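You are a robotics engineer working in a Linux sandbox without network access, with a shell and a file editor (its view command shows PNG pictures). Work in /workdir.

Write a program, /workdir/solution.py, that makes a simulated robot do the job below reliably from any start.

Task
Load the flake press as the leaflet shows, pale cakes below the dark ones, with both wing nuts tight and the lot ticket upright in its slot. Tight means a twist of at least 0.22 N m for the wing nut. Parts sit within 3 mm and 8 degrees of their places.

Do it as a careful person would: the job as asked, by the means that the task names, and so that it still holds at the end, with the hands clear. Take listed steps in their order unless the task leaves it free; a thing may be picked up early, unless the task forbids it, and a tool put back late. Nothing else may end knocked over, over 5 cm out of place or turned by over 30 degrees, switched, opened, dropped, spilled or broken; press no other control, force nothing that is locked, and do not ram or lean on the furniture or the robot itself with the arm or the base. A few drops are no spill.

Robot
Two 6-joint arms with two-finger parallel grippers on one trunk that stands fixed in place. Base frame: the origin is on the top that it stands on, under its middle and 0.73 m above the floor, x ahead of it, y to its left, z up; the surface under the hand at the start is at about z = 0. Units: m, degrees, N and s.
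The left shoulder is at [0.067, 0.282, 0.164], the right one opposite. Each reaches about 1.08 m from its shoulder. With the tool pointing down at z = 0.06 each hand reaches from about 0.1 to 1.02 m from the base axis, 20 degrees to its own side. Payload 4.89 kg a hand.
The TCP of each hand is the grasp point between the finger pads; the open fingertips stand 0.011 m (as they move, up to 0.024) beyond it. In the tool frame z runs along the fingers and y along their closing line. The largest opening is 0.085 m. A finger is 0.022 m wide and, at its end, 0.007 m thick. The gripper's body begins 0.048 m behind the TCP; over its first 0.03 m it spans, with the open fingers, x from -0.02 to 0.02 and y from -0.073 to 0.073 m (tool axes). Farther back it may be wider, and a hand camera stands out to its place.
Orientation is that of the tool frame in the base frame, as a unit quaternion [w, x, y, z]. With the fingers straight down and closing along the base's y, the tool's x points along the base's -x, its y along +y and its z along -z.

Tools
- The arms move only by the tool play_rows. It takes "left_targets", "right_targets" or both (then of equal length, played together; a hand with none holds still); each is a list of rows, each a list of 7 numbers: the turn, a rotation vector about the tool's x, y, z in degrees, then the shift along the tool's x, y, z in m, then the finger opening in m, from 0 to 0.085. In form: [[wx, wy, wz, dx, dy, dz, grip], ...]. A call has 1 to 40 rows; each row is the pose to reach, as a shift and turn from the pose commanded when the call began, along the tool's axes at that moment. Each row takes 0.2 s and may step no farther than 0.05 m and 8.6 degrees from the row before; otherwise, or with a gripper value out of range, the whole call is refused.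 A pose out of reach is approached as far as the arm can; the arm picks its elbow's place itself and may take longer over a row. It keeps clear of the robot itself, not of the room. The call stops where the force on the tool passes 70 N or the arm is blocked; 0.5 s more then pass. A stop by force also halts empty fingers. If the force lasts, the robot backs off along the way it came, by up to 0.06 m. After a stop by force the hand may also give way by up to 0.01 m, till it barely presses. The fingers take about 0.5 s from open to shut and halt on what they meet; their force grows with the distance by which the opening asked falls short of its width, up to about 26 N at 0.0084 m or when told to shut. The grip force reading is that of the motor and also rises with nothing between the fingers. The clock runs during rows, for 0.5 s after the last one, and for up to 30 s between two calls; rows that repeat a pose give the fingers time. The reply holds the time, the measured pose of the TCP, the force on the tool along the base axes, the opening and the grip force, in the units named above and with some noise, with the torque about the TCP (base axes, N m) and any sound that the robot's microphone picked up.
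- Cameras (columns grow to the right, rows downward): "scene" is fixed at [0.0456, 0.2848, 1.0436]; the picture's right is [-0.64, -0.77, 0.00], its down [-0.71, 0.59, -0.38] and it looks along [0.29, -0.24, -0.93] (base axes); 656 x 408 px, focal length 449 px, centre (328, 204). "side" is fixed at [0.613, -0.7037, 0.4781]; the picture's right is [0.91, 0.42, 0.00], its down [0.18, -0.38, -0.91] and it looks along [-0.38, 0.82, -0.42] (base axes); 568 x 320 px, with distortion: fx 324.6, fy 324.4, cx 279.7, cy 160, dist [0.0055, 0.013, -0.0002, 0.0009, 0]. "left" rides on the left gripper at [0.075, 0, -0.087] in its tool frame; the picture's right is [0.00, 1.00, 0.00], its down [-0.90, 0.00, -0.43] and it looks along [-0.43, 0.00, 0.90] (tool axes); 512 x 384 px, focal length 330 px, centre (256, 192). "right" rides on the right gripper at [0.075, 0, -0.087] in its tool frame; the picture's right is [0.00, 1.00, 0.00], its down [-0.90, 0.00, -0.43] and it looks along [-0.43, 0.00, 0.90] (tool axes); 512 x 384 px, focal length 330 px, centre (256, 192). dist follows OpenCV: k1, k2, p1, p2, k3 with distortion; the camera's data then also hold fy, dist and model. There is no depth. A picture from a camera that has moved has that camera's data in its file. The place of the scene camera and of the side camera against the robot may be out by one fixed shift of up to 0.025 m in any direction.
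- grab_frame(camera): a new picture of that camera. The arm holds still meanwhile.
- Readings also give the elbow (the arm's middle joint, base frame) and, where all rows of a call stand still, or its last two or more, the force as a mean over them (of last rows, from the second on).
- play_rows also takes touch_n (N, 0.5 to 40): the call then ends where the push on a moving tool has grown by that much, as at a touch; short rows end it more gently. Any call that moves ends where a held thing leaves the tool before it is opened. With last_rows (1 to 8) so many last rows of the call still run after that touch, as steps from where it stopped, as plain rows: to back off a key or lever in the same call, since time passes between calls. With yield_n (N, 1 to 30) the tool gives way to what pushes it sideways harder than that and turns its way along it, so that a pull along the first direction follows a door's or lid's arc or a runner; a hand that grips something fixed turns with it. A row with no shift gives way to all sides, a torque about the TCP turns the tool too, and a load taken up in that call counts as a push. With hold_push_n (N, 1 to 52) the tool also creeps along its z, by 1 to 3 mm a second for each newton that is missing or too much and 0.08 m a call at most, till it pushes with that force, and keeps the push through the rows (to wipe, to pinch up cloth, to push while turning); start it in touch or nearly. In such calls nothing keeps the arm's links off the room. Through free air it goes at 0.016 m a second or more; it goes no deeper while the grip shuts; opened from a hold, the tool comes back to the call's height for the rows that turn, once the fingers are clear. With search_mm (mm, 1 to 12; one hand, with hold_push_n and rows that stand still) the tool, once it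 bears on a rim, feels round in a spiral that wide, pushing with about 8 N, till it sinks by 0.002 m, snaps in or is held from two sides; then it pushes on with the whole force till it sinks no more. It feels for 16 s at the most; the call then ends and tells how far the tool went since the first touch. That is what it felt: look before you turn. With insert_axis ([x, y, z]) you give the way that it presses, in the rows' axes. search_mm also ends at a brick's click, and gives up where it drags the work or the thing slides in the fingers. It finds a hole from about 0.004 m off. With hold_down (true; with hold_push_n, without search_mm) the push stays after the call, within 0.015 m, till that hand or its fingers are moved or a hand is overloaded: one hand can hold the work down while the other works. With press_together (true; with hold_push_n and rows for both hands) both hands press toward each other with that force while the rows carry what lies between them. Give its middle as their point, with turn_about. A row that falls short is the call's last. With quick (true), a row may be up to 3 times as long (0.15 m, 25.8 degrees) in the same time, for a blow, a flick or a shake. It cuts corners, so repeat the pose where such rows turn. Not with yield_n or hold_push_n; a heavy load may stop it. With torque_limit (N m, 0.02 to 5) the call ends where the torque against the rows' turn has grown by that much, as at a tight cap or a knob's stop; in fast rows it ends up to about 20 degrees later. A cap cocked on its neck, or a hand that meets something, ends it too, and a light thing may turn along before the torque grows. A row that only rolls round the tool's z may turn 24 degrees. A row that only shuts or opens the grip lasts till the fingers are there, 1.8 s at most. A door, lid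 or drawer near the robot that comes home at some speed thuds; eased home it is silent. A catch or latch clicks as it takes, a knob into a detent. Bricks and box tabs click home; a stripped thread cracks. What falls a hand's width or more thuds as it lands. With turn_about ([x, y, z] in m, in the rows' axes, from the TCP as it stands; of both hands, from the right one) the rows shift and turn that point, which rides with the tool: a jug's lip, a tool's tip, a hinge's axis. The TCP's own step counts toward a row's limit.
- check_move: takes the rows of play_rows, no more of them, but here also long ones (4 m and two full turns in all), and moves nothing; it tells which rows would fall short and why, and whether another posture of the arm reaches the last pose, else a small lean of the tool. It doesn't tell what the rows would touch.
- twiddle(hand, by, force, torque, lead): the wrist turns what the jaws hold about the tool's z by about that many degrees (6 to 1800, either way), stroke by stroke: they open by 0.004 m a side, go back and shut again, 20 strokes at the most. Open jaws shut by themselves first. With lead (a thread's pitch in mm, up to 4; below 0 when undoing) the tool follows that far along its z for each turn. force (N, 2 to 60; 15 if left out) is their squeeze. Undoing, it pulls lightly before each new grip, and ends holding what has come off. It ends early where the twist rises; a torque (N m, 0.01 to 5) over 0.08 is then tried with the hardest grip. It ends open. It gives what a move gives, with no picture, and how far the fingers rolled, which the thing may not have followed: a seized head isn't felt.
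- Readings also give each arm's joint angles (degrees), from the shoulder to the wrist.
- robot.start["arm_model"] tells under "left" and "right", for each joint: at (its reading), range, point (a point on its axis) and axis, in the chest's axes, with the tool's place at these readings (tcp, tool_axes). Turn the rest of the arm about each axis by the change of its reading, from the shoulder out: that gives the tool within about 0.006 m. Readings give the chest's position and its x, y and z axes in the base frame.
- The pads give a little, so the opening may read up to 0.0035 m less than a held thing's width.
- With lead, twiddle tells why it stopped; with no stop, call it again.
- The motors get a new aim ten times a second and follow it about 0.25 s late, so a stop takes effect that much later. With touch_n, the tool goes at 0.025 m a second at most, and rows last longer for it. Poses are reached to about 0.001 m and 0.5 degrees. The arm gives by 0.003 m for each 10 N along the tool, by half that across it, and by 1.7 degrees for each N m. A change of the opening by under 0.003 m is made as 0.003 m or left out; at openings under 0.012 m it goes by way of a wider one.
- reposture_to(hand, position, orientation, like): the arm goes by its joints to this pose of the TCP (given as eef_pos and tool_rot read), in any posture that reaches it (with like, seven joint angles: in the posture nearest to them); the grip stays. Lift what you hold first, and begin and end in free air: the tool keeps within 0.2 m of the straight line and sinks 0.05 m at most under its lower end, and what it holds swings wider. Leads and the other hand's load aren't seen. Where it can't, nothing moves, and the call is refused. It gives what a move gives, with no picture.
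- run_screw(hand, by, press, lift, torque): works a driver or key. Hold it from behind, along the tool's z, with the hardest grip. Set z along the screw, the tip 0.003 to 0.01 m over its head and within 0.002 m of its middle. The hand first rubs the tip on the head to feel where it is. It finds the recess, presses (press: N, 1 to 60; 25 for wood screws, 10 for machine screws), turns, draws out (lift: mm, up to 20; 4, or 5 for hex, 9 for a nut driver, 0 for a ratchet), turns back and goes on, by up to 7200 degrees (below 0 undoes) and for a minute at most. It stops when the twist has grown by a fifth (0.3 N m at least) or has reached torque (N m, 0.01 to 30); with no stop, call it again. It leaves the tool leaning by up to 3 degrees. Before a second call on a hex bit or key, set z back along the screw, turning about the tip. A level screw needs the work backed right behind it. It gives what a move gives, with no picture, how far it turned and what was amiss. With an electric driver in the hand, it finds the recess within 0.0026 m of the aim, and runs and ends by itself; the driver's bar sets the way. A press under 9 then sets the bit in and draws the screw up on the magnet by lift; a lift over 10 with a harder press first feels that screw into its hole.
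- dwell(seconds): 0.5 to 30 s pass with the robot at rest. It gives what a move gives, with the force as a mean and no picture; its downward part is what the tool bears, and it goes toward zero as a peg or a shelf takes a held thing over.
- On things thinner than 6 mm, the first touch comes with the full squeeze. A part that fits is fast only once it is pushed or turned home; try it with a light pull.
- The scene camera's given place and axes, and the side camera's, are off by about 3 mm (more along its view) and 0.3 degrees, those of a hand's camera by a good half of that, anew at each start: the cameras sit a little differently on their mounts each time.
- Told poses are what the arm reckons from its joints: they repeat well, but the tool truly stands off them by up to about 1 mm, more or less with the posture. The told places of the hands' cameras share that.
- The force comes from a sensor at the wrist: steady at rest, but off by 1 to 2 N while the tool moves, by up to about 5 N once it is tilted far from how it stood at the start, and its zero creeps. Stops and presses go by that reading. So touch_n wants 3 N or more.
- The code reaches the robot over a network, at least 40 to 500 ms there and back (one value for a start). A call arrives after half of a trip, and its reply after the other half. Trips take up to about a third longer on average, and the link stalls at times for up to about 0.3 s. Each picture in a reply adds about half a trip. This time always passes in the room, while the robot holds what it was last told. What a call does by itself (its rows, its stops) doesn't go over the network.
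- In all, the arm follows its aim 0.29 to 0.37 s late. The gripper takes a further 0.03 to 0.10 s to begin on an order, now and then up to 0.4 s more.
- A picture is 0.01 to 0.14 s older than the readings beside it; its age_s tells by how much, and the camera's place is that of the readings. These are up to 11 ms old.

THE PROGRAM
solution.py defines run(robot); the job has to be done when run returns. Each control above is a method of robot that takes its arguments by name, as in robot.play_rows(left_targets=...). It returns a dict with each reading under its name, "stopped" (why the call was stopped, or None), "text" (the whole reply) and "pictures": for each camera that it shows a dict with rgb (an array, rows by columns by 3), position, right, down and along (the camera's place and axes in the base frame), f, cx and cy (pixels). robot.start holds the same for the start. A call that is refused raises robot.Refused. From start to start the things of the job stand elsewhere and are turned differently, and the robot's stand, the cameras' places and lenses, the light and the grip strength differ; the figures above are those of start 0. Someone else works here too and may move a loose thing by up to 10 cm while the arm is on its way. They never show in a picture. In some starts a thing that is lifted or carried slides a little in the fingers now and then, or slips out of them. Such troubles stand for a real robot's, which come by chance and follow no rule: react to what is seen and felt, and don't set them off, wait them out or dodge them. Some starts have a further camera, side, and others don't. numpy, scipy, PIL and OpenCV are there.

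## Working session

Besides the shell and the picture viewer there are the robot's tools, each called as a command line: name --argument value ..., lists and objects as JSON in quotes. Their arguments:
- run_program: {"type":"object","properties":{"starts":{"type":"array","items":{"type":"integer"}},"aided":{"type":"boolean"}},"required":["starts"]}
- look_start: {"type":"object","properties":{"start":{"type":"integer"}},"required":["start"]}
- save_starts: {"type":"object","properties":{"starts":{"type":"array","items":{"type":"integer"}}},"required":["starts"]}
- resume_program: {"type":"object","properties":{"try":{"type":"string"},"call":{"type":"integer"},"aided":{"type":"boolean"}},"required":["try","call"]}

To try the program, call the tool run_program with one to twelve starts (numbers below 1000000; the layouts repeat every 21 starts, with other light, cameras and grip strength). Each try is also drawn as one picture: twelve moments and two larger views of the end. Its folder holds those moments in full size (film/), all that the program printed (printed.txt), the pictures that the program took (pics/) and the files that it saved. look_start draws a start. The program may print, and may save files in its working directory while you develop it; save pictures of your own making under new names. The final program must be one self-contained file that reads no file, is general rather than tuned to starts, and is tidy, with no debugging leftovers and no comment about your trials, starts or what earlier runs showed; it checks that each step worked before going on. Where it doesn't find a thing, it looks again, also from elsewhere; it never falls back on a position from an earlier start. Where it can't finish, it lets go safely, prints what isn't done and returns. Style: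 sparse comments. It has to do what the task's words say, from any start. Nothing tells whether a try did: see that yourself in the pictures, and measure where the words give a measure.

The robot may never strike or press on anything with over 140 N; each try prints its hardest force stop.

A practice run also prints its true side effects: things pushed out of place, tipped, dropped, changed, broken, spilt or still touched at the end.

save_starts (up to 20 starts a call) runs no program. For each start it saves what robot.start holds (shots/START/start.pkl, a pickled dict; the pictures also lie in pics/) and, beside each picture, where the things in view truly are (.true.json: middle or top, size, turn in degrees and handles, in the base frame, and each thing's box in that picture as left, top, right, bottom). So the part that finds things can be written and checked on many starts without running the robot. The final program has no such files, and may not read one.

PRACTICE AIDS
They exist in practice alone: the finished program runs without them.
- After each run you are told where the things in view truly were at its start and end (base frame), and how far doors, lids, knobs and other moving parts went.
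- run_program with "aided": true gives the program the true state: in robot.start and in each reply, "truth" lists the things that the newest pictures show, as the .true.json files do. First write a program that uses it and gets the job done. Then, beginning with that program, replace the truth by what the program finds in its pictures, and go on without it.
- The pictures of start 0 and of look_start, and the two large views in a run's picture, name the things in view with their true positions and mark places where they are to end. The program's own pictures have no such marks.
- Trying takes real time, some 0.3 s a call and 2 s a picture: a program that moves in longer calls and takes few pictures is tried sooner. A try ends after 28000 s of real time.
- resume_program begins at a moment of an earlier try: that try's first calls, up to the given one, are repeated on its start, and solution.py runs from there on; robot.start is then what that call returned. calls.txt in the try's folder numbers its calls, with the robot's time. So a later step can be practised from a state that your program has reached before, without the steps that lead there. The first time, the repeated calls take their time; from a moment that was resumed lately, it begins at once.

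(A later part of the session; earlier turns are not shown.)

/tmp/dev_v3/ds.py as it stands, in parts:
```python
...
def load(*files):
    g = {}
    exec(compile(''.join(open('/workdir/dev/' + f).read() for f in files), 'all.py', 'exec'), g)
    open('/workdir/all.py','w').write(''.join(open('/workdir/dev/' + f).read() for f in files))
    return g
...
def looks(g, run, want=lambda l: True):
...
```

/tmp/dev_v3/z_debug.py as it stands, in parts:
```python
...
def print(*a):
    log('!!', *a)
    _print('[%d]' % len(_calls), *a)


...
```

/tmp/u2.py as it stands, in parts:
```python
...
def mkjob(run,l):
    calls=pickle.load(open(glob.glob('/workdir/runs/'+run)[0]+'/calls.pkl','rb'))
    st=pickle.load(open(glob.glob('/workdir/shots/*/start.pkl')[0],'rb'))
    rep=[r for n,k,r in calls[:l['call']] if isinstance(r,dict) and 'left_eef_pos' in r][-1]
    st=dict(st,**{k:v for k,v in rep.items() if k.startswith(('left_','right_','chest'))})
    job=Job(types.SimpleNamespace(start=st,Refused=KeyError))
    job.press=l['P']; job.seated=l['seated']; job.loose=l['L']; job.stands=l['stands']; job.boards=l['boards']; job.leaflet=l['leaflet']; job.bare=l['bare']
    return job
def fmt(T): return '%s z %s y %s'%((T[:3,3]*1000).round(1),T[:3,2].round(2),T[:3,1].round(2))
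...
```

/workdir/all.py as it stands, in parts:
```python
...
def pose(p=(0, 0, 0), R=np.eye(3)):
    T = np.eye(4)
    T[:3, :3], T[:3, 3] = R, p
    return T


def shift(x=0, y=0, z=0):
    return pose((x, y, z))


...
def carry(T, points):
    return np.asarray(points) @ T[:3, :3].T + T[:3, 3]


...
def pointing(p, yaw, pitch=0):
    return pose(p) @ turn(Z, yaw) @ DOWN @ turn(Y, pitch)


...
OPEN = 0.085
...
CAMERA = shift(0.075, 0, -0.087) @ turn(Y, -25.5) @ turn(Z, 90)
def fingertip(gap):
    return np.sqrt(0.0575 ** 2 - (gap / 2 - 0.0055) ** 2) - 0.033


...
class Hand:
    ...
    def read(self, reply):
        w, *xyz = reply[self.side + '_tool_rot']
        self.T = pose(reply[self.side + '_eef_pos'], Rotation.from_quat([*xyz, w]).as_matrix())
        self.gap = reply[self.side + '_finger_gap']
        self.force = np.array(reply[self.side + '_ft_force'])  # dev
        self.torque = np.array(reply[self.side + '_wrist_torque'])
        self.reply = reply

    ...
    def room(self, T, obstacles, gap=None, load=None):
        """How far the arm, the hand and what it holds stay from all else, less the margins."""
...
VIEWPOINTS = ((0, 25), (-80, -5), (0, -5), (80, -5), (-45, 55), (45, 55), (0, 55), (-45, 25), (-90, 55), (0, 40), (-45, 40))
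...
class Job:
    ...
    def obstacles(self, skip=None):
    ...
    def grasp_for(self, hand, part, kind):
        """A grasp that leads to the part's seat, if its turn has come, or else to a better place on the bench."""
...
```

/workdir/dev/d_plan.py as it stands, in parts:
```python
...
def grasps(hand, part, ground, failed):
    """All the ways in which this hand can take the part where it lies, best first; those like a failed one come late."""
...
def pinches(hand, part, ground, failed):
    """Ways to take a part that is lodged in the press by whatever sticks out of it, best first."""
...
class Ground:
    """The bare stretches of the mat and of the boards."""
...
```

run_program --starts '[7001,7002,7003,7004,7005,7006,7007,7008,7009,7010]'

```text
start 7001: the program ran to its end; ended at 2128 s after 1153 calls; force stops 1, the hardest at 70 N; side effects: none; picture: runs/066_start7001/film.png
truly, at the start (base frame, m): press bed middle [0.284, 0.095, 0.065], turned 173.0 degrees; pale leaf cake middle [0.226, 0.404, 0.019], turned -93.0 degrees; dark leaf cake middle [0.308, 0.408, 0.019], turned -93.0 degrees; parting plate middle [0.312, -0.071, 0.023], turned -88.0 degrees; follower block middle [0.386, 0.429, 0.025], turned -52.0 degrees; die spring middle [0.342, 0.27, 0.024], turned -81.0 degrees; pale leaf cake middle [0.192, 0.276, 0.018], turned 153.0 degrees; dark leaf cake middle [0.312, 0.323, 0.019], turned -83.0 degrees; parting plate middle [0.314, -0.155, 0.023], turned -88.0 degrees; follower block middle [0.441, 0.265, 0.022], turned 92.0 degrees; die spring middle [0.367, 0.31, 0.024], turned 35.0 degrees; yoke bar middle [0.402, -0.133, 0.017], turned -88.0 degrees; lot ticket middle [0.319, -0.22, 0.036], turned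 -178.0 degrees; wing nut middle [0.259, -0.043, 0.022], turned 78.0 degrees; wing nut middle [0.177, -0.175, 0.007], turned -86.0 degrees; flake press leaflet middle [0.58, 0.088, 0.133], turned -91.0 degrees
truly, at the end (base frame, m): press bed middle [0.284, 0.094, 0.065], turned 173.0 degrees; pale leaf cake middle [0.248, 0.098, 0.026], turned -97.0 degrees; dark leaf cake middle [0.32, 0.089, 0.047], turned -97.0 degrees; parting plate middle [0.248, 0.099, 0.036], turned -97.0 degrees; follower block middle [0.248, 0.099, 0.069], turned 83.0 degrees; die spring middle [0.372, 0.083, 0.108], turned -114.0 degrees; pale leaf cake middle [0.319, 0.089, 0.026], turned -7.0 degrees; dark leaf cake middle [0.248, 0.099, 0.047], turned -97.0 degrees; parting plate middle [0.32, 0.09, 0.036], turned 173.0 degrees; follower block middle [0.32, 0.089, 0.069], turned 83.0 degrees; die spring middle [0.196, 0.105, 0.108], turned -6.0 degrees; yoke bar middle [0.284, 0.094, 0.089], turned 173.0 degrees; lot ticket middle [0.289, 0.131, 0.043], turned -7.0 degrees; wing nut middle [0.372, 0.083, 0.132], turned 2.0 degrees; wing nut middle [0.195, 0.105, 0.132], turned 34.0 degrees; filter flannel middle [0.425, -0.403, 0.02], its own corners [[0.413, -0.408, 0.001], [0.348, -0.49, 0.01], [0.378, -0.491, 0.041], [0.548, -0.341, 0.001]], 26% lying open
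[105] Setback: the pale cake has been moved.
[359] Setback: the follower block has slipped out of the fingers.
[593] Setback: the wing nut has slipped out of the fingers.
[762] Setback: no wing nut is in sight.
[786] Setback: no wing nut is in sight.
[971] Setback: the lot ticket has slipped out of the fingers.
[1020] Setback: the lot ticket is not where it was seen.
[1153] The press is loaded.

start 7002: the program ran to its end; ended at 1439 s after 792 calls; force stops 0; side effects: none; picture: runs/066_start7002/film.png
truly, at the start (base frame, m): press bed middle [0.303, 0.059, 0.065], turned -159.0 degrees; pale leaf cake middle [0.216, 0.39, 0.019], turned -27.0 degrees; dark leaf cake middle [0.208, 0.228, 0.019], turned 46.0 degrees; parting plate middle [0.312, -0.085, 0.023], turned -90.0 degrees; follower block middle [0.305, 0.34, 0.025], turned -170.0 degrees; die spring middle [0.401, 0.269, 0.024], turned 57.0 degrees; pale leaf cake middle [0.233, 0.315, 0.019], turned -85.0 degrees; dark leaf cake middle [0.331, 0.246, 0.019], turned -125.0 degrees; parting plate middle [0.312, -0.17, 0.023], turned -90.0 degrees; follower block middle [0.412, 0.213, 0.025], turned 8.0 degrees; die spring middle [0.29, 0.411, 0.024], turned -145.0 degrees; yoke bar middle [0.4, -0.15, 0.017], turned -90.0 degrees; lot ticket middle [0.315, -0.235, 0.036], turned 180.0 degrees; wing nut middle [0.18, -0.172, 0.009], turned -91.0 degrees; wing nut middle [0.258, -0.205, 0.022], turned -79.0 degrees; flake press leaflet middle [0.586, 0.041, 0.133], turned -90.0 degrees
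truly, at the end (base frame, m): press bed middle [0.303, 0.059, 0.065], turned -159.0 degrees; pale leaf cake middle [0.337, 0.072, 0.026], turned -159.0 degrees; dark leaf cake middle [0.27, 0.045, 0.047], turned 111.0 degrees; parting plate middle [0.269, 0.045, 0.036], turned -159.0 degrees; follower block middle [0.269, 0.045, 0.069], turned -159.0 degrees; die spring middle [0.387, 0.091, 0.108], turned 113.0 degrees; pale leaf cake middle [0.27, 0.045, 0.026], turned -68.0 degrees; dark leaf cake middle [0.337, 0.072, 0.047], turned -69.0 degrees; parting plate middle [0.337, 0.072, 0.036], turned -158.0 degrees; follower block middle [0.337, 0.072, 0.069], turned -69.0 degrees; die spring middle [0.22, 0.027, 0.108], turned 135.0 degrees; yoke bar middle [0.304, 0.058, 0.089], turned -159.0 degrees; lot ticket middle [0.315, -0.235, 0.036], turned -180.0 degrees; wing nut middle [0.18, -0.172, 0.009], turned -91.0 degrees; wing nut middle [0.258, -0.205, 0.022], turned -79.0 degrees; filter flannel middle [0.425, -0.403, 0.02], its own corners [[0.413, -0.408, 0.001], [0.348, -0.49, 0.01], [0.378, -0.491, 0.041], [0.548, -0.341, 0.001]], 26% lying open
[212] Setback: the parting plate has slipped out of the fingers.
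[236] Setback: no parting plate is in sight.
[339] Setback: the dark cake has slipped out of the fingers.
[425] Setback: the follower block has slipped out of the fingers.
[554] Setback: the yoke bar has slipped out of the fingers.
[680] Setback: the die spring has slipped out of the fingers.
[734] Setback: the hand did not get to where it was going.
[792] Not done: 2 x wing nut not in place, 1 x lot ticket not in place, wing nuts not tight

start 7003: the program ran to its end; ended at 1600 s after 881 calls; force stops 0; side effects: none; picture: runs/066_start7003/film.png
truly, at the start (base frame, m): press bed middle [0.288, -0.028, 0.065], turned 19.0 degrees; pale leaf cake middle [0.215, 0.316, 0.019], turned 152.0 degrees; dark leaf cake middle [0.306, 0.308, 0.019], turned -89.0 degrees; parting plate middle [0.308, -0.179, 0.023], turned -88.0 degrees; follower block middle [0.383, 0.342, 0.025], turned 74.0 degrees; die spring middle [0.328, 0.171, 0.024], turned 31.0 degrees; pale leaf cake middle [0.211, 0.155, 0.019], turned 50.0 degrees; dark leaf cake middle [0.314, 0.224, 0.019], turned -79.0 degrees; parting plate middle [0.311, -0.264, 0.023], turned -88.0 degrees; follower block middle [0.425, 0.25, 0.025], turned 161.0 degrees; die spring middle [0.413, 0.162, 0.024], turned -155.0 degrees; yoke bar middle [0.398, -0.241, 0.017], turned -88.0 degrees; lot ticket middle [0.317, -0.329, 0.036], turned -178.0 degrees; wing nut middle [0.238, -0.21, 0.022], turned -130.0 degrees; wing nut middle [0.234, -0.321, 0.022], turned -51.0 degrees; flake press leaflet middle [0.584, -0.083, 0.133], turned -88.0 degrees
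truly, at the end (base frame, m): press bed middle [0.288, -0.028, 0.065], turned 20.0 degrees; pale leaf cake middle [0.254, -0.041, 0.026], turned -160.0 degrees; dark leaf cake middle [0.322, -0.016, 0.047], turned -70.0 degrees; parting plate middle [0.255, -0.041, 0.036], turned 20.0 degrees; follower block middle [0.254, -0.041, 0.069], turned -160.0 degrees; die spring middle [0.372, 0.002, 0.108], turned 7.0 degrees; pale leaf cake middle [0.321, -0.016, 0.026], turned -71.0 degrees; dark leaf cake middle [0.253, -0.041, 0.047], turned 20.0 degrees; parting plate middle [0.321, -0.016, 0.036], turned -160.0 degrees; follower block middle [0.322, -0.016, 0.069], turned -160.0 degrees; die spring middle [0.204, -0.058, 0.108], turned 164.0 degrees; yoke bar middle [0.288, -0.029, 0.089], turned -160.0 degrees; lot ticket middle [0.317, -0.329, 0.036], turned -178.0 degrees; wing nut middle [0.371, 0.001, 0.132], turned -58.0 degrees; wing nut middle [0.204, -0.058, 0.132], turned 30.0 degrees; filter flannel middle [0.425, -0.503, 0.02], its own corners [[0.413, -0.508, 0.001], [0.348, -0.59, 0.01], [0.378, -0.591, 0.041], [0.547, -0.441, 0.001]], 26% lying open
[187] Setback: the parting plate has slipped out of the fingers.
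[275] Setback: the dark cake has been moved.
[394] Setback: the follower block has slipped out of the fingers.
[730] Setback: the wing nut has slipped out of the fingers.
[881] Not done: 1 x lot ticket not in place, wing nuts not tight

start 7004: the program ran to its end; ended at 1957 s after 1144 calls; force stops 0; side effects: none; picture: runs/066_start7004/film.png
truly, at the start (base frame, m): press bed middle [0.273, -0.006, 0.065], turned -160.0 degrees; pale leaf cake middle [0.202, 0.296, 0.019], turned -33.0 degrees; dark leaf cake middle [0.315, 0.3, 0.019], turned -95.0 degrees; parting plate middle [0.319, -0.183, 0.023], turned -93.0 degrees; follower block middle [0.397, 0.3, 0.025], turned -90.0 degrees; die spring middle [0.427, 0.127, 0.024], turned -127.0 degrees; pale leaf cake middle [0.203, 0.135, 0.019], turned -67.0 degrees; dark leaf cake middle [0.285, 0.21, 0.019], turned 88.0 degrees; parting plate middle [0.314, -0.268, 0.023], turned -93.0 degrees; follower block middle [0.393, 0.187, 0.025], turned -67.0 degrees; die spring middle [0.333, 0.153, 0.024], turned -31.0 degrees; yoke bar middle [0.403, -0.253, 0.017], turned -93.0 degrees; lot ticket middle [0.314, -0.333, 0.036], turned 177.0 degrees; wing nut middle [0.24, -0.184, 0.022], turned 87.0 degrees; wing nut middle [0.229, -0.26, 0.022], turned 73.0 degrees; flake press leaflet middle [0.584, -0.028, 0.133], turned -87.0 degrees
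truly, at the end (base frame, m): press bed middle [0.273, -0.006, 0.065], turned -161.0 degrees; pale leaf cake middle [0.24, -0.018, 0.026], turned 19.0 degrees; dark leaf cake middle [0.308, 0.006, 0.047], turned -71.0 degrees; parting plate middle [0.24, -0.018, 0.036], turned -70.0 degrees; follower block middle [0.307, 0.005, 0.069], turned -71.0 degrees; die spring middle [0.358, 0.023, 0.108], turned 49.0 degrees; pale leaf cake middle [0.307, 0.005, 0.026], turned -161.0 degrees; dark leaf cake middle [0.239, -0.018, 0.047], turned 109.0 degrees; parting plate middle [0.308, 0.006, 0.036], turned -160.0 degrees; follower block middle [0.24, -0.019, 0.069], turned -71.0 degrees; die spring middle [0.19, -0.036, 0.108], turned -77.0 degrees; yoke bar middle [0.274, -0.006, 0.089], turned 20.0 degrees; lot ticket middle [0.261, 0.029, 0.043], turned -160.0 degrees; wing nut middle [0.357, 0.024, 0.132], turned 30.0 degrees; wing nut middle [0.19, -0.036, 0.132], turned 45.0 degrees; filter flannel middle [0.425, -0.503, 0.02], its own corners [[0.413, -0.508, 0.001], [0.348, -0.59, 0.01], [0.378, -0.591, 0.041], [0.548, -0.441, 0.001]], 26% lying open
[214] Setback: the dark cake has been moved.
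[364] Setback: the follower block has slipped out of the fingers.
[394] Setback: the follower block is not where it was seen.
[492] Setback: the yoke bar has slipped out of the fingers.
[592] Setback: the die spring has slipped out of the fingers.
[691] Setback: the die spring is not where it was seen.
[753] Setback: the die spring is not where it was seen.
[1081] Setback: the lot ticket has slipped out of the fingers.
[1144] The press is loaded.

start 7005: the program ran to its end; ended at 1702 s after 978 calls; force stops 0; side effects: none; picture: runs/066_start7005/film.png
truly, at the start (base frame, m): press bed middle [0.281, 0.114, 0.065], turned -1.0 degrees; pale leaf cake middle [0.217, 0.391, 0.019], turned 51.0 degrees; dark leaf cake middle [0.322, 0.411, 0.019], turned -41.0 degrees; parting plate middle [0.303, -0.091, 0.023], turned -88.0 degrees; follower block middle [0.408, 0.296, 0.025], turned 67.0 degrees; die spring middle [0.256, 0.212, 0.024], turned -175.0 degrees; pale leaf cake middle [0.214, 0.282, 0.019], turned 138.0 degrees; dark leaf cake middle [0.322, 0.325, 0.019], turned -59.0 degrees; parting plate middle [0.306, -0.176, 0.023], turned -88.0 degrees; follower block middle [0.412, 0.211, 0.025], turned 0.0 degrees; die spring middle [0.303, 0.216, 0.024], turned 82.0 degrees; yoke bar middle [0.394, -0.152, 0.017], turned -88.0 degrees; lot ticket middle [0.312, -0.241, 0.036], turned -178.0 degrees; wing nut middle [0.198, -0.101, 0.022], turned -97.0 degrees; wing nut middle [0.217, -0.162, 0.022], turned -161.0 degrees; flake press leaflet middle [0.586, 0.041, 0.133], turned -95.0 degrees
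truly, at the end (base frame, m): press bed middle [0.281, 0.113, 0.065], turned 0.0 degrees; pale leaf cake middle [0.245, 0.113, 0.026], turned 180.0 degrees; dark leaf cake middle [0.245, 0.113, 0.047], turned -91.0 degrees; parting plate middle [0.245, 0.113, 0.036], turned -91.0 degrees; follower block middle [0.318, 0.112, 0.069], turned 90.0 degrees; die spring middle [0.371, 0.112, 0.108], turned 170.0 degrees; pale leaf cake middle [0.318, 0.113, 0.026], turned 89.0 degrees; dark leaf cake middle [0.317, 0.112, 0.047], turned -91.0 degrees; parting plate middle [0.318, 0.112, 0.036], turned 180.0 degrees; follower block middle [0.245, 0.113, 0.069], turned -1.0 degrees; die spring middle [0.192, 0.113, 0.108], turned 53.0 degrees; yoke bar middle [0.282, 0.113, 0.089], turned 180.0 degrees; lot ticket middle [0.312, -0.241, 0.036], turned -178.0 degrees; wing nut middle [0.192, 0.113, 0.132], turned -158.0 degrees; wing nut middle [0.37, 0.112, 0.132], turned 117.0 degrees; filter flannel middle [0.425, -0.403, 0.02], its own corners [[0.413, -0.408, 0.001], [0.348, -0.49, 0.01], [0.378, -0.491, 0.041], [0.548, -0.341, 0.001]], 26% lying open
[87] Setback: the pale cake has slipped out of the fingers.
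[341] Setback: the dark cake has slipped out of the fingers.
[555] Setback: the yoke bar has slipped out of the fingers.
[723] Setback: the wing nut has slipped out of the fingers.
[860] Setback: the hand did not get to where it was going.
[978] Not done: 1 x lot ticket not in place, wing nuts not tight

start 7006: the program ran to its end; ended at 1456 s after 888 calls; force stops 0; side effects: none; picture: runs/066_start7006/film.png
truly, at the start (base frame, m): press bed middle [0.329, -0.012, 0.065], turned -19.0 degrees; pale leaf cake middle [0.197, 0.302, 0.018], turned -132.0 degrees; dark leaf cake middle [0.3, 0.314, 0.019], turned 0.0 degrees; parting plate middle [0.32, -0.183, 0.023], turned -94.0 degrees; follower block middle [0.397, 0.3, 0.025], turned -90.0 degrees; die spring middle [0.249, 0.158, 0.024], turned 68.0 degrees; pale leaf cake middle [0.204, 0.219, 0.019], turned -18.0 degrees; dark leaf cake middle [0.315, 0.215, 0.019], turned -85.0 degrees; parting plate middle [0.314, -0.267, 0.023], turned -94.0 degrees; follower block middle [0.397, 0.215, 0.025], turned -90.0 degrees; die spring middle [0.333, 0.131, 0.024], turned 67.0 degrees; yoke bar middle [0.403, -0.254, 0.017], turned -94.0 degrees; lot ticket middle [0.312, -0.332, 0.036], turned 176.0 degrees; wing nut middle [0.264, -0.137, 0.022], turned 127.0 degrees; wing nut middle [0.222, -0.203, 0.022], turned -150.0 degrees; flake press leaflet middle [0.587, 0.066, 0.133], turned -91.0 degrees
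truly, at the end (base frame, m): press bed middle [0.329, -0.012, 0.065], turned -19.0 degrees; pale leaf cake middle [0.295, 0.0, 0.026], turned -109.0 degrees; dark leaf cake middle [0.363, -0.024, 0.047], turned -19.0 degrees; parting plate middle [0.295, 0.0, 0.036], turned -109.0 degrees; follower block middle [0.363, -0.024, 0.069], turned -109.0 degrees; die spring middle [0.413, -0.041, 0.108], turned 70.0 degrees; pale leaf cake middle [0.363, -0.025, 0.026], turned -109.0 degrees; dark leaf cake middle [0.295, 0.0, 0.047], turned -109.0 degrees; parting plate middle [0.363, -0.023, 0.036], turned 161.0 degrees; follower block middle [0.295, 0.0, 0.069], turned -19.0 degrees; die spring middle [0.245, 0.017, 0.108], turned 38.0 degrees; yoke bar middle [0.329, -0.012, 0.089], turned 161.0 degrees; lot ticket middle [0.317, -0.048, 0.043], turned -19.0 degrees; wing nut middle [0.413, -0.041, 0.132], turned 173.0 degrees; wing nut middle [0.245, 0.017, 0.132], turned -134.0 degrees; filter flannel middle [0.425, -0.503, 0.02], its own corners [[0.413, -0.508, 0.001], [0.348, -0.59, 0.01], [0.378, -0.591, 0.041], [0.547, -0.441, 0.001]], 26% lying open
[254] Setback: the dark cake has slipped out of the fingers.
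[331] Setback: the follower block has been moved.
[392] Setback: the follower block has slipped out of the fingers.
[787] Setback: the lot ticket has slipped out of the fingers.
[888] The press is loaded.

start 7007: the program ran to its end; ended at 1672 s after 986 calls; force stops 0; side effects: none; picture: runs/066_start7007/film.png
truly, at the start (base frame, m): press bed middle [0.315, -0.015, 0.065], turned -90.0 degrees; pale leaf cake middle [0.238, 0.324, 0.019], turned -29.0 degrees; dark leaf cake middle [0.315, 0.3, 0.019], turned -95.0 degrees; parting plate middle [0.312, -0.185, 0.023], turned -90.0 degrees; follower block middle [0.397, 0.3, 0.025], turned -90.0 degrees; die spring middle [0.224, 0.088, 0.009], turned -180.0 degrees; pale leaf cake middle [0.233, 0.215, 0.019], turned -85.0 degrees; dark leaf cake middle [0.315, 0.215, 0.019], turned -85.0 degrees; parting plate middle [0.312, -0.27, 0.023], turned -90.0 degrees; follower block middle [0.439, 0.213, 0.023], turned -33.0 degrees; die spring middle [0.365, 0.137, 0.024], turned 90.0 degrees; yoke bar middle [0.42, -0.18, 0.017], turned -87.0 degrees; lot ticket middle [0.315, -0.335, 0.036], turned 180.0 degrees; wing nut middle [0.235, -0.219, 0.022], turned 135.0 degrees; wing nut middle [0.217, -0.318, 0.022], turned -172.0 degrees; flake press leaflet middle [0.612, -0.025, 0.133], turned -91.0 degrees
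truly, at the end (base frame, m): press bed middle [0.314, -0.015, 0.065], turned -90.0 degrees; pale leaf cake middle [0.315, 0.021, 0.026], turned -90.0 degrees; dark leaf cake middle [0.314, -0.051, 0.047], turned 179.0 degrees; parting plate middle [0.315, -0.051, 0.036], turned -1.0 degrees; follower block middle [0.314, 0.021, 0.069], turned -91.0 degrees; die spring middle [0.314, -0.104, 0.108], turned -5.0 degrees; pale leaf cake middle [0.315, -0.051, 0.026], turned 0.0 degrees; dark leaf cake middle [0.315, 0.021, 0.047], turned 180.0 degrees; parting plate middle [0.315, 0.021, 0.036], turned -90.0 degrees; follower block middle [0.314, -0.052, 0.069], turned -90.0 degrees; die spring middle [0.315, 0.074, 0.108], turned 71.0 degrees; yoke bar middle [0.314, -0.015, 0.089], turned -91.0 degrees; lot ticket middle [0.315, -0.335, 0.036], turned 180.0 degrees; wing nut middle [0.248, 0.005, 0.011], turned 158.0 degrees; wing nut middle [0.314, -0.104, 0.132], turned -4.0 degrees; filter flannel middle [0.425, -0.503, 0.02], its own corners [[0.413, -0.508, 0.001], [0.348, -0.59, 0.01], [0.378, -0.591, 0.041], [0.547, -0.441, 0.001]], 26% lying open
[243] Setback: the dark cake has been moved.
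[333] Setback: the follower block has slipped out of the fingers.
[693] Setback: the wing nut has slipped out of the fingers.
[721] Setback: the wing nut cannot be seen from close by.
[773] Setback: the wing nut cannot be seen from close by.
[825] Setback: the wing nut cannot be seen from close by.
[877] Setback: the wing nut cannot be seen from close by.
[929] Setback: the wing nut cannot be seen from close by.
[981] Setback: the wing nut cannot be seen from close by.
[986] Not done: 1 x wing nut not in place, 1 x lot ticket not in place, wing nuts not tight

start 7008: the program ran to its end; ended at 2202 s after 1201 calls; force stops 0; side effects: none; picture: runs/066_start7008/film.png
truly, at the start (base frame, m): press bed middle [0.322, 0.049, 0.065], turned 22.0 degrees; pale leaf cake middle [0.216, 0.341, 0.019], turned -41.0 degrees; dark leaf cake middle [0.321, 0.385, 0.019], turned -178.0 degrees; parting plate middle [0.307, -0.136, 0.023], turned -88.0 degrees; follower block middle [0.398, 0.353, 0.025], turned -90.0 degrees; die spring middle [0.317, 0.218, 0.024], turned -97.0 degrees; pale leaf cake middle [0.246, 0.262, 0.019], turned -11.0 degrees; dark leaf cake middle [0.316, 0.268, 0.019], turned -85.0 degrees; parting plate middle [0.31, -0.221, 0.023], turned -88.0 degrees; follower block middle [0.398, 0.268, 0.025], turned -90.0 degrees; die spring middle [0.398, 0.211, 0.024], turned 34.0 degrees; yoke bar middle [0.397, -0.198, 0.017], turned -88.0 degrees; lot ticket middle [0.315, -0.285, 0.036], turned -178.0 degrees; wing nut middle [0.231, -0.165, 0.022], turned -112.0 degrees; wing nut middle [0.255, -0.227, 0.022], turned -110.0 degrees; flake press leaflet middle [0.604, 0.139, 0.133], turned -93.0 degrees
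truly, at the end (base frame, m): press bed middle [0.323, 0.048, 0.065], turned 23.0 degrees; pale leaf cake middle [0.356, 0.062, 0.026], turned -157.0 degrees; dark leaf cake middle [0.357, 0.062, 0.047], turned 113.0 degrees; parting plate middle [0.289, 0.035, 0.036], turned -157.0 degrees; follower block middle [0.357, 0.062, 0.069], turned -67.0 degrees; die spring middle [0.406, 0.083, 0.108], turned -102.0 degrees; pale leaf cake middle [0.29, 0.035, 0.026], turned 22.0 degrees; dark leaf cake middle [0.29, 0.035, 0.047], turned 23.0 degrees; parting plate middle [0.357, 0.063, 0.036], turned -157.0 degrees; follower block middle [0.291, 0.035, 0.069], turned 23.0 degrees; die spring middle [0.241, 0.015, 0.108], turned -8.0 degrees; yoke bar middle [0.323, 0.049, 0.089], turned -157.0 degrees; lot ticket middle [0.191, 0.105, 0.015], turned -19.0 degrees; wing nut middle [0.405, 0.083, 0.132], turned -166.0 degrees; wing nut middle [0.241, 0.014, 0.132], turned -171.0 degrees; filter flannel middle [0.425, -0.453, 0.02], its own corners [[0.413, -0.458, 0.001], [0.348, -0.54, 0.01], [0.378, -0.541, 0.041], [0.547, -0.391, 0.001]], 26% lying open
[185] Setback: the parting plate has slipped out of the fingers.
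[240] Setback: the parting plate has slipped out of the fingers.
[417] Setback: the follower block has slipped out of the fingers.
[775] Setback: the lot ticket has slipped out of the fingers.
[1201] Not done: 1 x lot ticket not in place

start 7009: the program ran to its end; ended at 2012 s after 1160 calls; force stops 0; side effects: none; picture: runs/066_start7009/film.png
truly, at the start (base frame, m): press bed middle [0.351, 0.095, 0.065], turned 30.0 degrees; pale leaf cake middle [0.204, 0.388, 0.019], turned 49.0 degrees; dark leaf cake middle [0.284, 0.415, 0.019], turned 90.0 degrees; parting plate middle [0.308, -0.083, 0.023], turned -83.0 degrees; follower block middle [0.397, 0.4, 0.025], turned -90.0 degrees; die spring middle [0.4, 0.227, 0.024], turned 89.0 degrees; pale leaf cake middle [0.194, 0.244, 0.017], turned 23.0 degrees; dark leaf cake middle [0.315, 0.315, 0.019], turned -85.0 degrees; parting plate middle [0.318, -0.168, 0.023], turned -83.0 degrees; follower block middle [0.397, 0.315, 0.025], turned -90.0 degrees; die spring middle [0.316, 0.246, 0.024], turned 44.0 degrees; yoke bar middle [0.403, -0.137, 0.017], turned -83.0 degrees; lot ticket middle [0.329, -0.232, 0.036], turned -173.0 degrees; wing nut middle [0.215, -0.127, 0.022], turned -38.0 degrees; wing nut middle [0.243, -0.241, 0.022], turned -142.0 degrees; flake press leaflet middle [0.617, 0.046, 0.133], turned -90.0 degrees
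truly, at the end (base frame, m): press bed middle [0.351, 0.095, 0.065], turned 30.0 degrees; pale leaf cake middle [0.32, 0.077, 0.026], turned -150.0 degrees; dark leaf cake middle [0.383, 0.113, 0.047], turned 120.0 degrees; parting plate middle [0.32, 0.077, 0.036], turned -60.0 degrees; follower block middle [0.321, 0.077, 0.069], turned -150.0 degrees; die spring middle [0.155, 0.344, 0.009], turned -68.0 degrees; pale leaf cake middle [0.383, 0.113, 0.026], turned -150.0 degrees; dark leaf cake middle [0.32, 0.077, 0.047], turned -60.0 degrees; parting plate middle [0.383, 0.113, 0.036], turned -150.0 degrees; follower block middle [0.383, 0.113, 0.069], turned -60.0 degrees; die spring middle [0.274, 0.05, 0.108], turned 4.0 degrees; yoke bar middle [0.351, 0.095, 0.089], turned -150.0 degrees; lot ticket middle [0.329, -0.232, 0.036], turned -173.0 degrees; wing nut middle [0.215, -0.127, 0.022], turned -38.0 degrees; wing nut middle [0.243, -0.241, 0.022], turned -142.0 degrees; filter flannel middle [0.425, -0.403, 0.02], its own corners [[0.413, -0.408, 0.001], [0.348, -0.49, 0.01], [0.378, -0.491, 0.041], [0.548, -0.341, 0.001]], 26% lying open
[113] Setback: the pale cake has slipped out of the fingers.
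[157] Setback: the pale cake is not where it was seen.
[282] Setback: the pale cake has slipped out of the fingers.
[551] Setback: the follower block has slipped out of the fingers.
[747] Setback: the die spring has slipped out of the fingers.
[819] Setback: no hand can take the die spring.
[865] Setback: no hand can take the die spring.
[923] Setback: no hand can take the die spring.
[981] Setback: no hand can take the die spring.
[1039] Setback: no hand can take the die spring.
[1097] Setback: no hand can take the die spring.
[1155] Setback: no hand can take the die spring.
[1160] Not done: 1 x die spring not in place, 2 x wing nut not in place, 1 x lot ticket not in place, wing nuts not tight

start 7010: the program ran to its end; ended at 1635 s after 923 calls; force stops 0; side effects: none; picture: runs/066_start7010/film.png
truly, at the start (base frame, m): press bed middle [0.294, -0.014, 0.065], turned 168.0 degrees; pale leaf cake middle [0.208, 0.338, 0.019], turned 96.0 degrees; dark leaf cake middle [0.315, 0.302, 0.019], turned -100.0 degrees; parting plate middle [0.308, -0.193, 0.023], turned -86.0 degrees; follower block middle [0.388, 0.198, 0.025], turned 168.0 degrees; die spring middle [0.288, 0.162, 0.024], turned 128.0 degrees; pale leaf cake middle [0.232, 0.262, 0.019], turned -105.0 degrees; dark leaf cake middle [0.308, 0.217, 0.019], turned -90.0 degrees; parting plate middle [0.314, -0.278, 0.023], turned -86.0 degrees; follower block middle [0.427, 0.1, 0.021], turned 77.0 degrees; die spring middle [0.201, 0.145, 0.024], turned 51.0 degrees; yoke bar middle [0.4, -0.252, 0.017], turned -86.0 degrees; lot ticket middle [0.322, -0.343, 0.036], turned -176.0 degrees; wing nut middle [0.239, -0.24, 0.022], turned -104.0 degrees; wing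 nut middle [0.253, -0.342, 0.022], turned 146.0 degrees; flake press leaflet middle [0.581, -0.06, 0.133], turned -88.0 degrees
truly, at the end (base frame, m): press bed middle [0.293, -0.014, 0.065], turned 167.0 degrees; pale leaf cake middle [0.259, -0.007, 0.026], turned 167.0 degrees; dark leaf cake middle [0.329, -0.023, 0.047], turned -103.0 degrees; parting plate middle [0.258, -0.006, 0.036], turned -103.0 degrees; follower block middle [0.259, -0.006, 0.069], turned 166.0 degrees; die spring middle [0.38, -0.034, 0.108], turned -16.0 degrees; pale leaf cake middle [0.329, -0.023, 0.026], turned 77.0 degrees; dark leaf cake middle [0.258, -0.006, 0.047], turned -103.0 degrees; parting plate middle [0.329, -0.022, 0.036], turned -13.0 degrees; follower block middle [0.329, -0.022, 0.069], turned 78.0 degrees; die spring middle [0.206, 0.006, 0.108], turned 28.0 degrees; yoke bar middle [0.294, -0.014, 0.089], turned 167.0 degrees; lot ticket middle [0.302, 0.022, 0.043], turned 167.0 degrees; wing nut middle [0.207, 0.005, 0.132], turned -168.0 degrees; wing nut middle [0.38, -0.034, 0.132], turned -177.0 degrees; filter flannel middle [0.425, -0.503, 0.02], its own corners [[0.413, -0.508, 0.001], [0.348, -0.59, 0.01], [0.378, -0.591, 0.041], [0.547, -0.441, 0.001]], 26% lying open
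[105] Setback: the pale cake has been moved.
[404] Setback: the yoke bar has slipped out of the fingers.
[518] Setback: the die spring has slipped out of the fingers.
[849] Setback: the lot ticket has slipped out of the fingers.
[923] The press is loaded.
```

```bash
cd /workdir; grep -c INJECTED runs/066_*/log.txt; f(){ awk -v a=$2 -v b=$3 '{n=substr($1,2,length($1)-2)+0; if(n>=a&&n<=b)print}' runs/066_start$1/log.txt | grep -v "press left\|press right\|seated?" | cut -c1-210; }; echo 7001; grep -n -B7 -A5 "70 N\|passed" runs/066_start7001/log.txt | cut -c1-260 | head -40; echo 7007; f 7007 685 780; echo 7008; f 7008 770 900; echo 7009; f 7009 740 870
```

```text
runs/066_start7001/log.txt:3
runs/066_start7002/log.txt:3
runs/066_start7003/log.txt:3
runs/066_start7004/log.txt:3
runs/066_start7005/log.txt:3
runs/066_start7006/log.txt:3
runs/066_start7007/log.txt:2
runs/066_start7008/log.txt:3
runs/066_start7009/log.txt:3
runs/066_start7010/log.txt:3
7001
253-[995]   seated? lot ticket 0 [0.6, 1.3, 0.1] 5.738 -0.02592
254-[995] survey ((lot ticket <[325.3, 185.7, 2.0] yaw 126.1 tilt 90.0> 0.81))
255-[995] == lot ticket None
256-[1004]   inspect 3 (<[325.5, 185.7, 2.0] yaw 126.0 tilt 90.0> 0.856)
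257-[1004]   top [0.8, 0.6, 0.0]
258-[1004] == lot ticket None
259-[1004]   drag left <[325.5, 185.7, 28.2] yaw 90.0 tilt 180.0> <[383.4, 170.2, 28.2] yaw 90.0 tilt 180.0>
260:[1010]   STOP stopped in row 4 (left hand): the force on the tool passed its limit at 70 N (the readings are from after the stop); the commanded pose is now the measured one
261-[1010]   dragged <[331.2, 184.2, 27.9] yaw 90.2 tilt 180.0> [-0.2, -0.5, 1.8]
262-[1011] == lot ticket None
263-[1020]   inspect 3 None
264-[1020] !! Setback: the lot ticket is not where it was seen.
265-[1058] press right 3 <[283.2, 93.7, 0.0] yaw 172.9 tilt 0.0> 0.7682 [1.0, 1.0, -3.5, 0.0, -0.1, -0.1]
7007
[687]   gripped 0.018 27.7 [0.4, 0.4, -0.2]
[688] == wing nut wing nut
[691] !! INJECTED DROP wing nut [311.7, 64.1, 190.8]
[693] !! Setback: the wing nut has slipped out of the fingers.
[718] survey ((wing nut <[248.8, 5.0, 10.5] yaw -22.5 tilt 0.0> 0.7754) (lot ticket <[314.8, -334.5, 36.0] yaw -0.4 tilt 0.0> 0.918))
[718] == wing nut None
[721] !! Setback: the wing nut cannot be seen from close by.
[759] survey ((wing nut <[248.9, 5.2, 10.5] yaw -22.5 tilt 0.0> 0.8076) (lot ticket <[315.1, -334.1, 36.0] yaw -0.5 tilt 0.0> 0.9413))
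[759] == wing nut None
[773] !! Setback: the wing nut cannot be seen from close by.
7008
[770]   gripped 0.004 37.1 [0.4, -0.2, 0.4]
[771] == lot ticket lot ticket
[773] !! INJECTED DROP lot ticket [334.8, -13.5, 210.6]
[774]   SOUND heard: thud
[775] !! Setback: the lot ticket has slipped out of the fingers.
[799] survey ((lot ticket <[298.8, -27.0, 15.0] yaw -78.0 tilt 90.0> 0.7989))
[799] == lot ticket None
[819]   inspect 3 (<[299.0, -28.0, 15.0] yaw -47.2 tilt 90.0> 0.6774)
[819]   top [-0.9, -0.4, -0.0]
[819]   grasp 102.7 <[299.0, -28.0, 27.1] yaw -66.1 tilt 180.0> 0.05
[823]   pre-grasp [0.2, 0.3, 0.0] 0.3819 0.6884
[829]   gripped 0.0499 40.4 [0.0, -0.1, -0.1]
[830] == lot ticket lot ticket
[830]   staging 100 <[191.0, 105.0, 15.0] yaw 178.7 tilt 90.0> <[190.9, 105.0, 27.0] yaw 180.0 tilt 180.0>
[833]   hold [0.0, 0.2, -0.0] [-0.3, 0.0, 1.0] (1.383 1.383) 1.219
[835]   down [0.0, 0.5, 0.0]
[837] == lot ticket None
[857]   inspect 3 (<[190.0, 106.4, 15.0] yaw -5.6 tilt 90.0> 0.948)
[857]   top [-0.0, 1.0, -0.0]
[857]   grasp 100.4 <[190.0, 106.4, 27.1] yaw -179.7 tilt 180.0> 0.05
[861]   pre-grasp [0.0, -0.0, -0.0] 0.08651 0.9017
[867]   gripped 0.0499 40.2 [-0.3, -0.3, 0.3]
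[868] == lot ticket lot ticket
[868]   staging 100 <[191.0, 105.0, 15.0] yaw 0.3 tilt 90.0> <[190.7, 105.0, 27.4] yaw 180.0 tilt 180.0>
[871]   hold [-0.0, -0.5, 0.1] [-0.7, 0.0, 0.6] (1.405 1.406) 0.8733
[873]   down [0.4, -0.1, 0.5]
[875] == lot ticket None
[884]   inspect 3 (<[191.2, 105.8, 15.0] yaw -0.4 tilt 90.0> 0.9485)
[884]   top [0.0, 1.0, -0.0]
[884]   grasp 100.4 <[191.2, 105.8, 27.1] yaw 179.8 tilt 180.0> 0.05
[888]   pre-grasp [0.2, 0.1, -0.0] 0.02549 0.9018
[894]   gripped 0.0499 40.7 [0.2, -0.4, 0.0]
[895] == lot ticket lot ticket
[895]   staging 100 <[191.0, 105.0, 15.0] yaw 0.2 tilt 90.0> <[191.2, 105.0, 27.1] yaw 180.0 tilt 180.0>
[898]   hold [-0.0, -0.4, 0.0] [-0.9, 0.0, 0.7] (1.381 1.395) 1.169
[900]   down [-0.1, -0.3, 0.4]
7009
[742]   gripped 0.018 17.3 [-0.5, -0.5, 0.0]
[743] == die spring die spring
[745] !! INJECTED DROP die spring [279.9, 59.3, 190.8]
[747] !! Setback: the die spring has slipped out of the fingers.
[771] survey ((die spring <[154.3, 344.8, 9.0] yaw 112.1 tilt 90.0> 0.8528) (die spring <[315.6, 246.3, 24.0] yaw -3.0 tilt 0.0> 0.7003) (wing nut <[215.8, -126.2, 21.5] yaw 140.2 tilt 0.0> 0.7283) (wing nut <[
[771] == die spring None
[791]   inspect 3 (<[315.8, 246.3, 24.0] yaw -2.3 tilt 0.0> 0.857)
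[791]   grasp 0.1597 <[315.8, 246.3, 41.4] yaw 177.7 tilt 180.0> 0.018
[795]   pre-grasp [0.2, -0.1, -0.0] 2.13 0.8309
[800]   gripped 0.018 17.1 [0.3, -0.5, 0.3]
[801] == die spring die spring
[804]   press check 0.3923
[804]   hold [-0.0, 0.3, -0.0] [-0.0, 0.0, -0.3] (1.471 1.472) 0.7411
[807]   lowered -0.4294 35.97 [0.2, -0.4, 1.4] [-0.3, -0.2]
[810] == die spring None
[819]   inspect 3 (<[154.9, 345.0, 9.2] yaw 112.3 tilt 89.0> 0.7556)
[819] == die spring None
[819] !! Setback: no hand can take the die spring.
[845] survey ((die spring <[154.4, 344.8, 9.0] yaw 112.8 tilt 90.0> 0.8509) (wing nut <[215.7, -126.0, 21.5] yaw -38.7 tilt 0.0> 0.7444) (wing nut <[244.7, -240.4, 21.5] yaw 39.2 tilt 0.0> 0.7255) (lot ticket <
[845] == die spring None
[865]   inspect 3 (<[155.0, 345.0, 9.0] yaw 112.2 tilt 90.0> 0.7756)
[865] == die spring None
[865] !! Setback: no hand can take the die spring.
```

```bash
cd /workdir && sed -n 264,290p runs/066_start7001/log.txt | grep -v "press left\|press right\|seated?" | cut -c1-200; grep -B6 "did not get" runs/066_start700[25]/log.txt | cut -d- -f2- | cut -c1-230; python3 - <<'E'
import pickle,numpy as np,cv2,os
c=pickle.load(open('runs/066_start7001/calls.pkl','rb'))
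for i in range(1005,1012):
    n,k,r=c[i]
    if n=='play_rows': print(i,len(k['left_targets']),{a:b for a,b in k.items() if 'targets' not in a},r['left_eef_pos'],r['left_ft_force'],r['left_finger_gap'],r['stopped'])
L=pickle.load(open('runs/066_start7001/looks.pkl','rb'))
ims=[cv2.imdecode(l['pic']['rgb'],1)[...,::-1] for l in L if 995<l['call']<=1020]
cv2.imwrite('/tmp/m.png',np.vstack([np.hstack(ims[:3]),np.hstack(ims[3:6])]))
E
```

```text
[1020] !! Setback: the lot ticket is not where it was seen.
[1058] survey ((lot ticket <[330.7, 184.4, 2.0] yaw 126.2 tilt 90.0> 0.8774))
[1058] == lot ticket None
[1078]   inspect 3 (<[330.8, 184.5, 2.0] yaw 125.9 tilt 90.0> 0.8612)
[1078]   top [0.8, 0.6, -0.0]
[1078] == lot ticket None
[1078]   drag left <[330.8, 184.5, 28.2] yaw 90.0 tilt 180.0> <[345.0, 170.3, 28.2] yaw 90.0 tilt 180.0>
[1084]   dragged <[344.6, 170.5, 28.2] yaw 89.8 tilt 179.8> [-1.4, 0.3, 6.4]
[1085] == lot ticket None
[1094]   inspect 3 (<[344.7, 170.6, 2.0] yaw 125.9 tilt 90.0> 0.8396)
[1094]   top [0.8, 0.6, -0.0]
[1094]   grasp 52.09 <[348.5, 173.4, 27.0] yaw 35.9 tilt 153.0> 0.03
[1099]   pre-grasp [-0.8, -0.6, 0.0] 0.01208 0.741
[1105]   gripped 0.03 29.1 [0.5, 0.0, 0.2]
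[1106] == lot ticket lot ticket
[1106]   staging 12.9 <[344.0, 276.0, 36.0] yaw -60.0 tilt 0.0> <[365.8, 288.6, 41.0] yaw -150.0 tilt 117.0>
[1110]   hold [-0.0, 0.2, -0.1] [-0.1, 0.0, 1.0] (1.754 1.755) 1.377
[1112]   down [0.1, -0.0, 0.1]
[1114] == lot ticket None
[1123]   inspect 3 (<[343.4, 276.3, 36.0] yaw -60.0 tilt 0.0> 0.943)
[1123]   top [0.0, 0.0, 1.0]
[1123]   grasp 8.404 <[343.4, 276.3, 75.4] yaw 120.0 tilt 180.0> 0.004
[1127]   pre-grasp [0.2, 0.5, 0.0] 0.1038 0.7767
[1129]   gripped 0.004 25.6 [-0.2, -0.5, 0.1]
[715] press left 3 <[303.4, 59.1, 0.0] yaw -158.6 tilt 0.0> 0.7172 [-0.1, -0.3, -3.1, -0.1, -0.0, -0.0]
[724]   inspect 3 (<[387.9, 121.6, 32.3] yaw 5.7 tilt 2.8> 0.7081)
[724]   grasp 38.44 <[388.4, 121.5, 61.6] yaw 95.8 tilt 177.4> 0.018
[728]   pre-grasp [0.2, -0.0, -0.0] 0.3834 0.8178
[733]   gripped 0.0179 38.5 [0.4, -0.2, 0.6]
[734] == die spring die spring
runs/066_start7002/log.txt:[734] !! Setback: the hand did not get to where it was going.
-
[853]   inspect 3 (<[195.2, 82.3, 29.2] yaw 30.8 tilt 1.1> 0.6423)
[853]   grasp 29.69 <[179.2, 72.2, 52.1] yaw 30.6 tilt 165.0> 0.0038
[857]   pre-grasp [0.0, 0.0, -0.0] 0.08934 0.6528
[859]   gripped 0.0041 31.4 [0.1, -0.2, -0.1]
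[860] == wing nut wing nut
[860]   staging 3.002 <[218.0, 6.0, 10.5] yaw 180.0 tilt 0.0> <[236.9, 6.0, 33.3] yaw 180.0 tilt 165.0>
runs/066_start7005/log.txt:[860] !! Setback: the hand did not get to where it was going.
1006 14 {} [0.3258, 0.1859, 0.0582] [-1.5, -1.0, 0.4] 0.0 None
1007 13 {'touch_n': 3} [0.3257, 0.1856, 0.0279] [-0.8, -0.9, 1.7] 0.0 stopped in row 12 (left hand): the force on the tool changed by as much as was asked; the commanded pose now lies on the row's line, as far along as the tool got
1008 3 {} [0.3257, 0.1856, 0.0279] [-1.9, -0.2, 7.4] 0.0 None
1009 14 {'touch_n': 12} [0.3312, 0.1842, 0.0279] [-0.2, -0.5, 1.8] 0.0 stopped in row 4 (left hand): the force on the tool passed its limit at 70 N (the readings are from after the stop); the commanded pose is now the measured one
1010 3 {} [0.3309, 0.1844, 0.0684] [-0.9, -1.0, 0.0] 0.0 None
```

View /tmp/m.png

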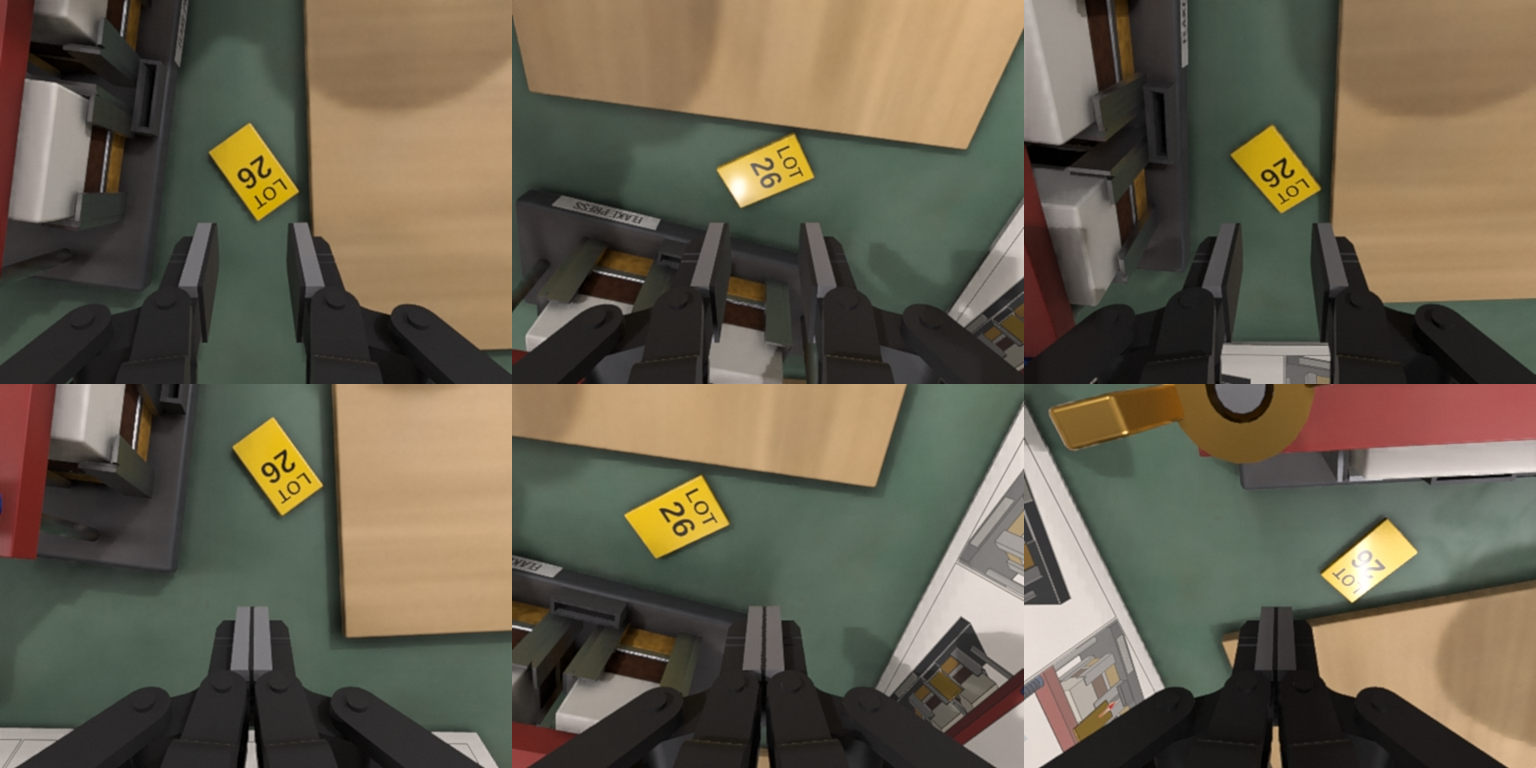

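```bash
cd /workdir/dev && cat > /tmp/u4.py <<'E'
exec(open('/tmp/u2.py').read().split("if __name__")[0])
# A
L=list(looks(g,'066_start7007',lambda l:718<l['call']<=722)); l=L[0][0]
job=mkjob('066_start7007',l); part=job.loose[0]; obstacles=job.obstacles()
for hand in job.hands:
  for far in (0.2,0.26,0.32):
    ok=[]
    for yaw,pitch in VIEWPOINTS:
        R = pointing((0, 0, 0), yaw * hand.sign, pitch)
        T = pose(part.T[:3, 3] - carry(R @ CAMERA, (0, -0.012, far))) @ R
        if all(hand.room(T, obstacles, gap) > 0.005 for gap in (0, 0.04, OPEN)): ok.append((yaw,pitch))
    print(hand.side,far,ok)
  gr=job.grasp_for(hand,part,part.kind); print(' grasp',gr and gr.cost)
# C
L=list(looks(g,'066_start7009',lambda l:845<l['call']<=865 and l['tag']=='inspect')); l=L[0][0]
job=mkjob('066_start7009',l); part=job.loose[0]; obstacles=job.obstacles(part); print(fmt(part.T), [h.shoulder for h in job.hands])
for hand in job.hands:
    top=np.append(part.T[:2,3],0.018)
    for pitch in (0,12,-12,24,-24,36,-36,48,-48):
        print(hand.side,pitch,[yaw for yaw in range(-90,271,30) if hand.room(pointing(top, yaw, pitch) @ shift(x=0.009 * np.sign(pitch), z=-fingertip(0)),obstacles,0)>0.002])
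    ground=Ground(job.bare,obstacles)
    print(len(grasps(hand,part,ground,[])),[(round(p.cost),fmt(p.T)) for p in pinches(hand,part,ground,[])[:3]])
E
python3 /tmp/u4.py
```

```text
left 0.2 [(0, -5)]
left 0.26 [(0, 25), (-80, -5), (0, -5), (80, -5), (0, 55), (-45, 25), (0, 40), (-45, 40)]
left 0.32 [(0, 25), (-80, -5), (0, -5), (80, -5), (-45, 55), (45, 55), (0, 55), (-45, 25), (0, 40), (-45, 40)]
 grasp 23.53369285485884
right 0.2 [(0, -5)]
right 0.26 [(0, 25), (-80, -5), (0, -5), (80, -5), (0, 55), (-45, 25), (0, 40), (-45, 40)]
right 0.32 [(0, 25), (-80, -5), (0, -5), (80, -5), (-45, 55), (45, 55), (0, 55), (-45, 25), (0, 40), (-45, 40)]
 grasp 23.941179999748936
[154.4 344.8   9. ] z [-0.92 -0.39 -0.  ] y [ 0.  0. -1.] [array([0.0598, 0.4199, 0.1639]), array([ 0.0598, -0.4201,  0.1639])]
left 0 []
left 12 []
left -12 []
left 24 []
left -24 []
left 36 [-60]
left -36 [120, 150]
left 48 [-60, -30]
left -48 [120, 150]
0 [(50, '[159.2 333.4  30.7] z [-0.19  0.46 -0.87] y [-0.92 -0.39 -0.  ]'), (53, '[161.3 328.3  26.5] z [-0.27  0.65 -0.71] y [0.92 0.39 0.  ]'), (55, '[161.3 328.3  26.5] z [-0.27  0.65 -0.71] y [-0.92 -0.39 -0.  ]')]
right 0 []
right 12 []
right -12 []
right 24 []
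right -24 []
right 36 []
right -36 []
right 48 []
right -48 []
0 []
```

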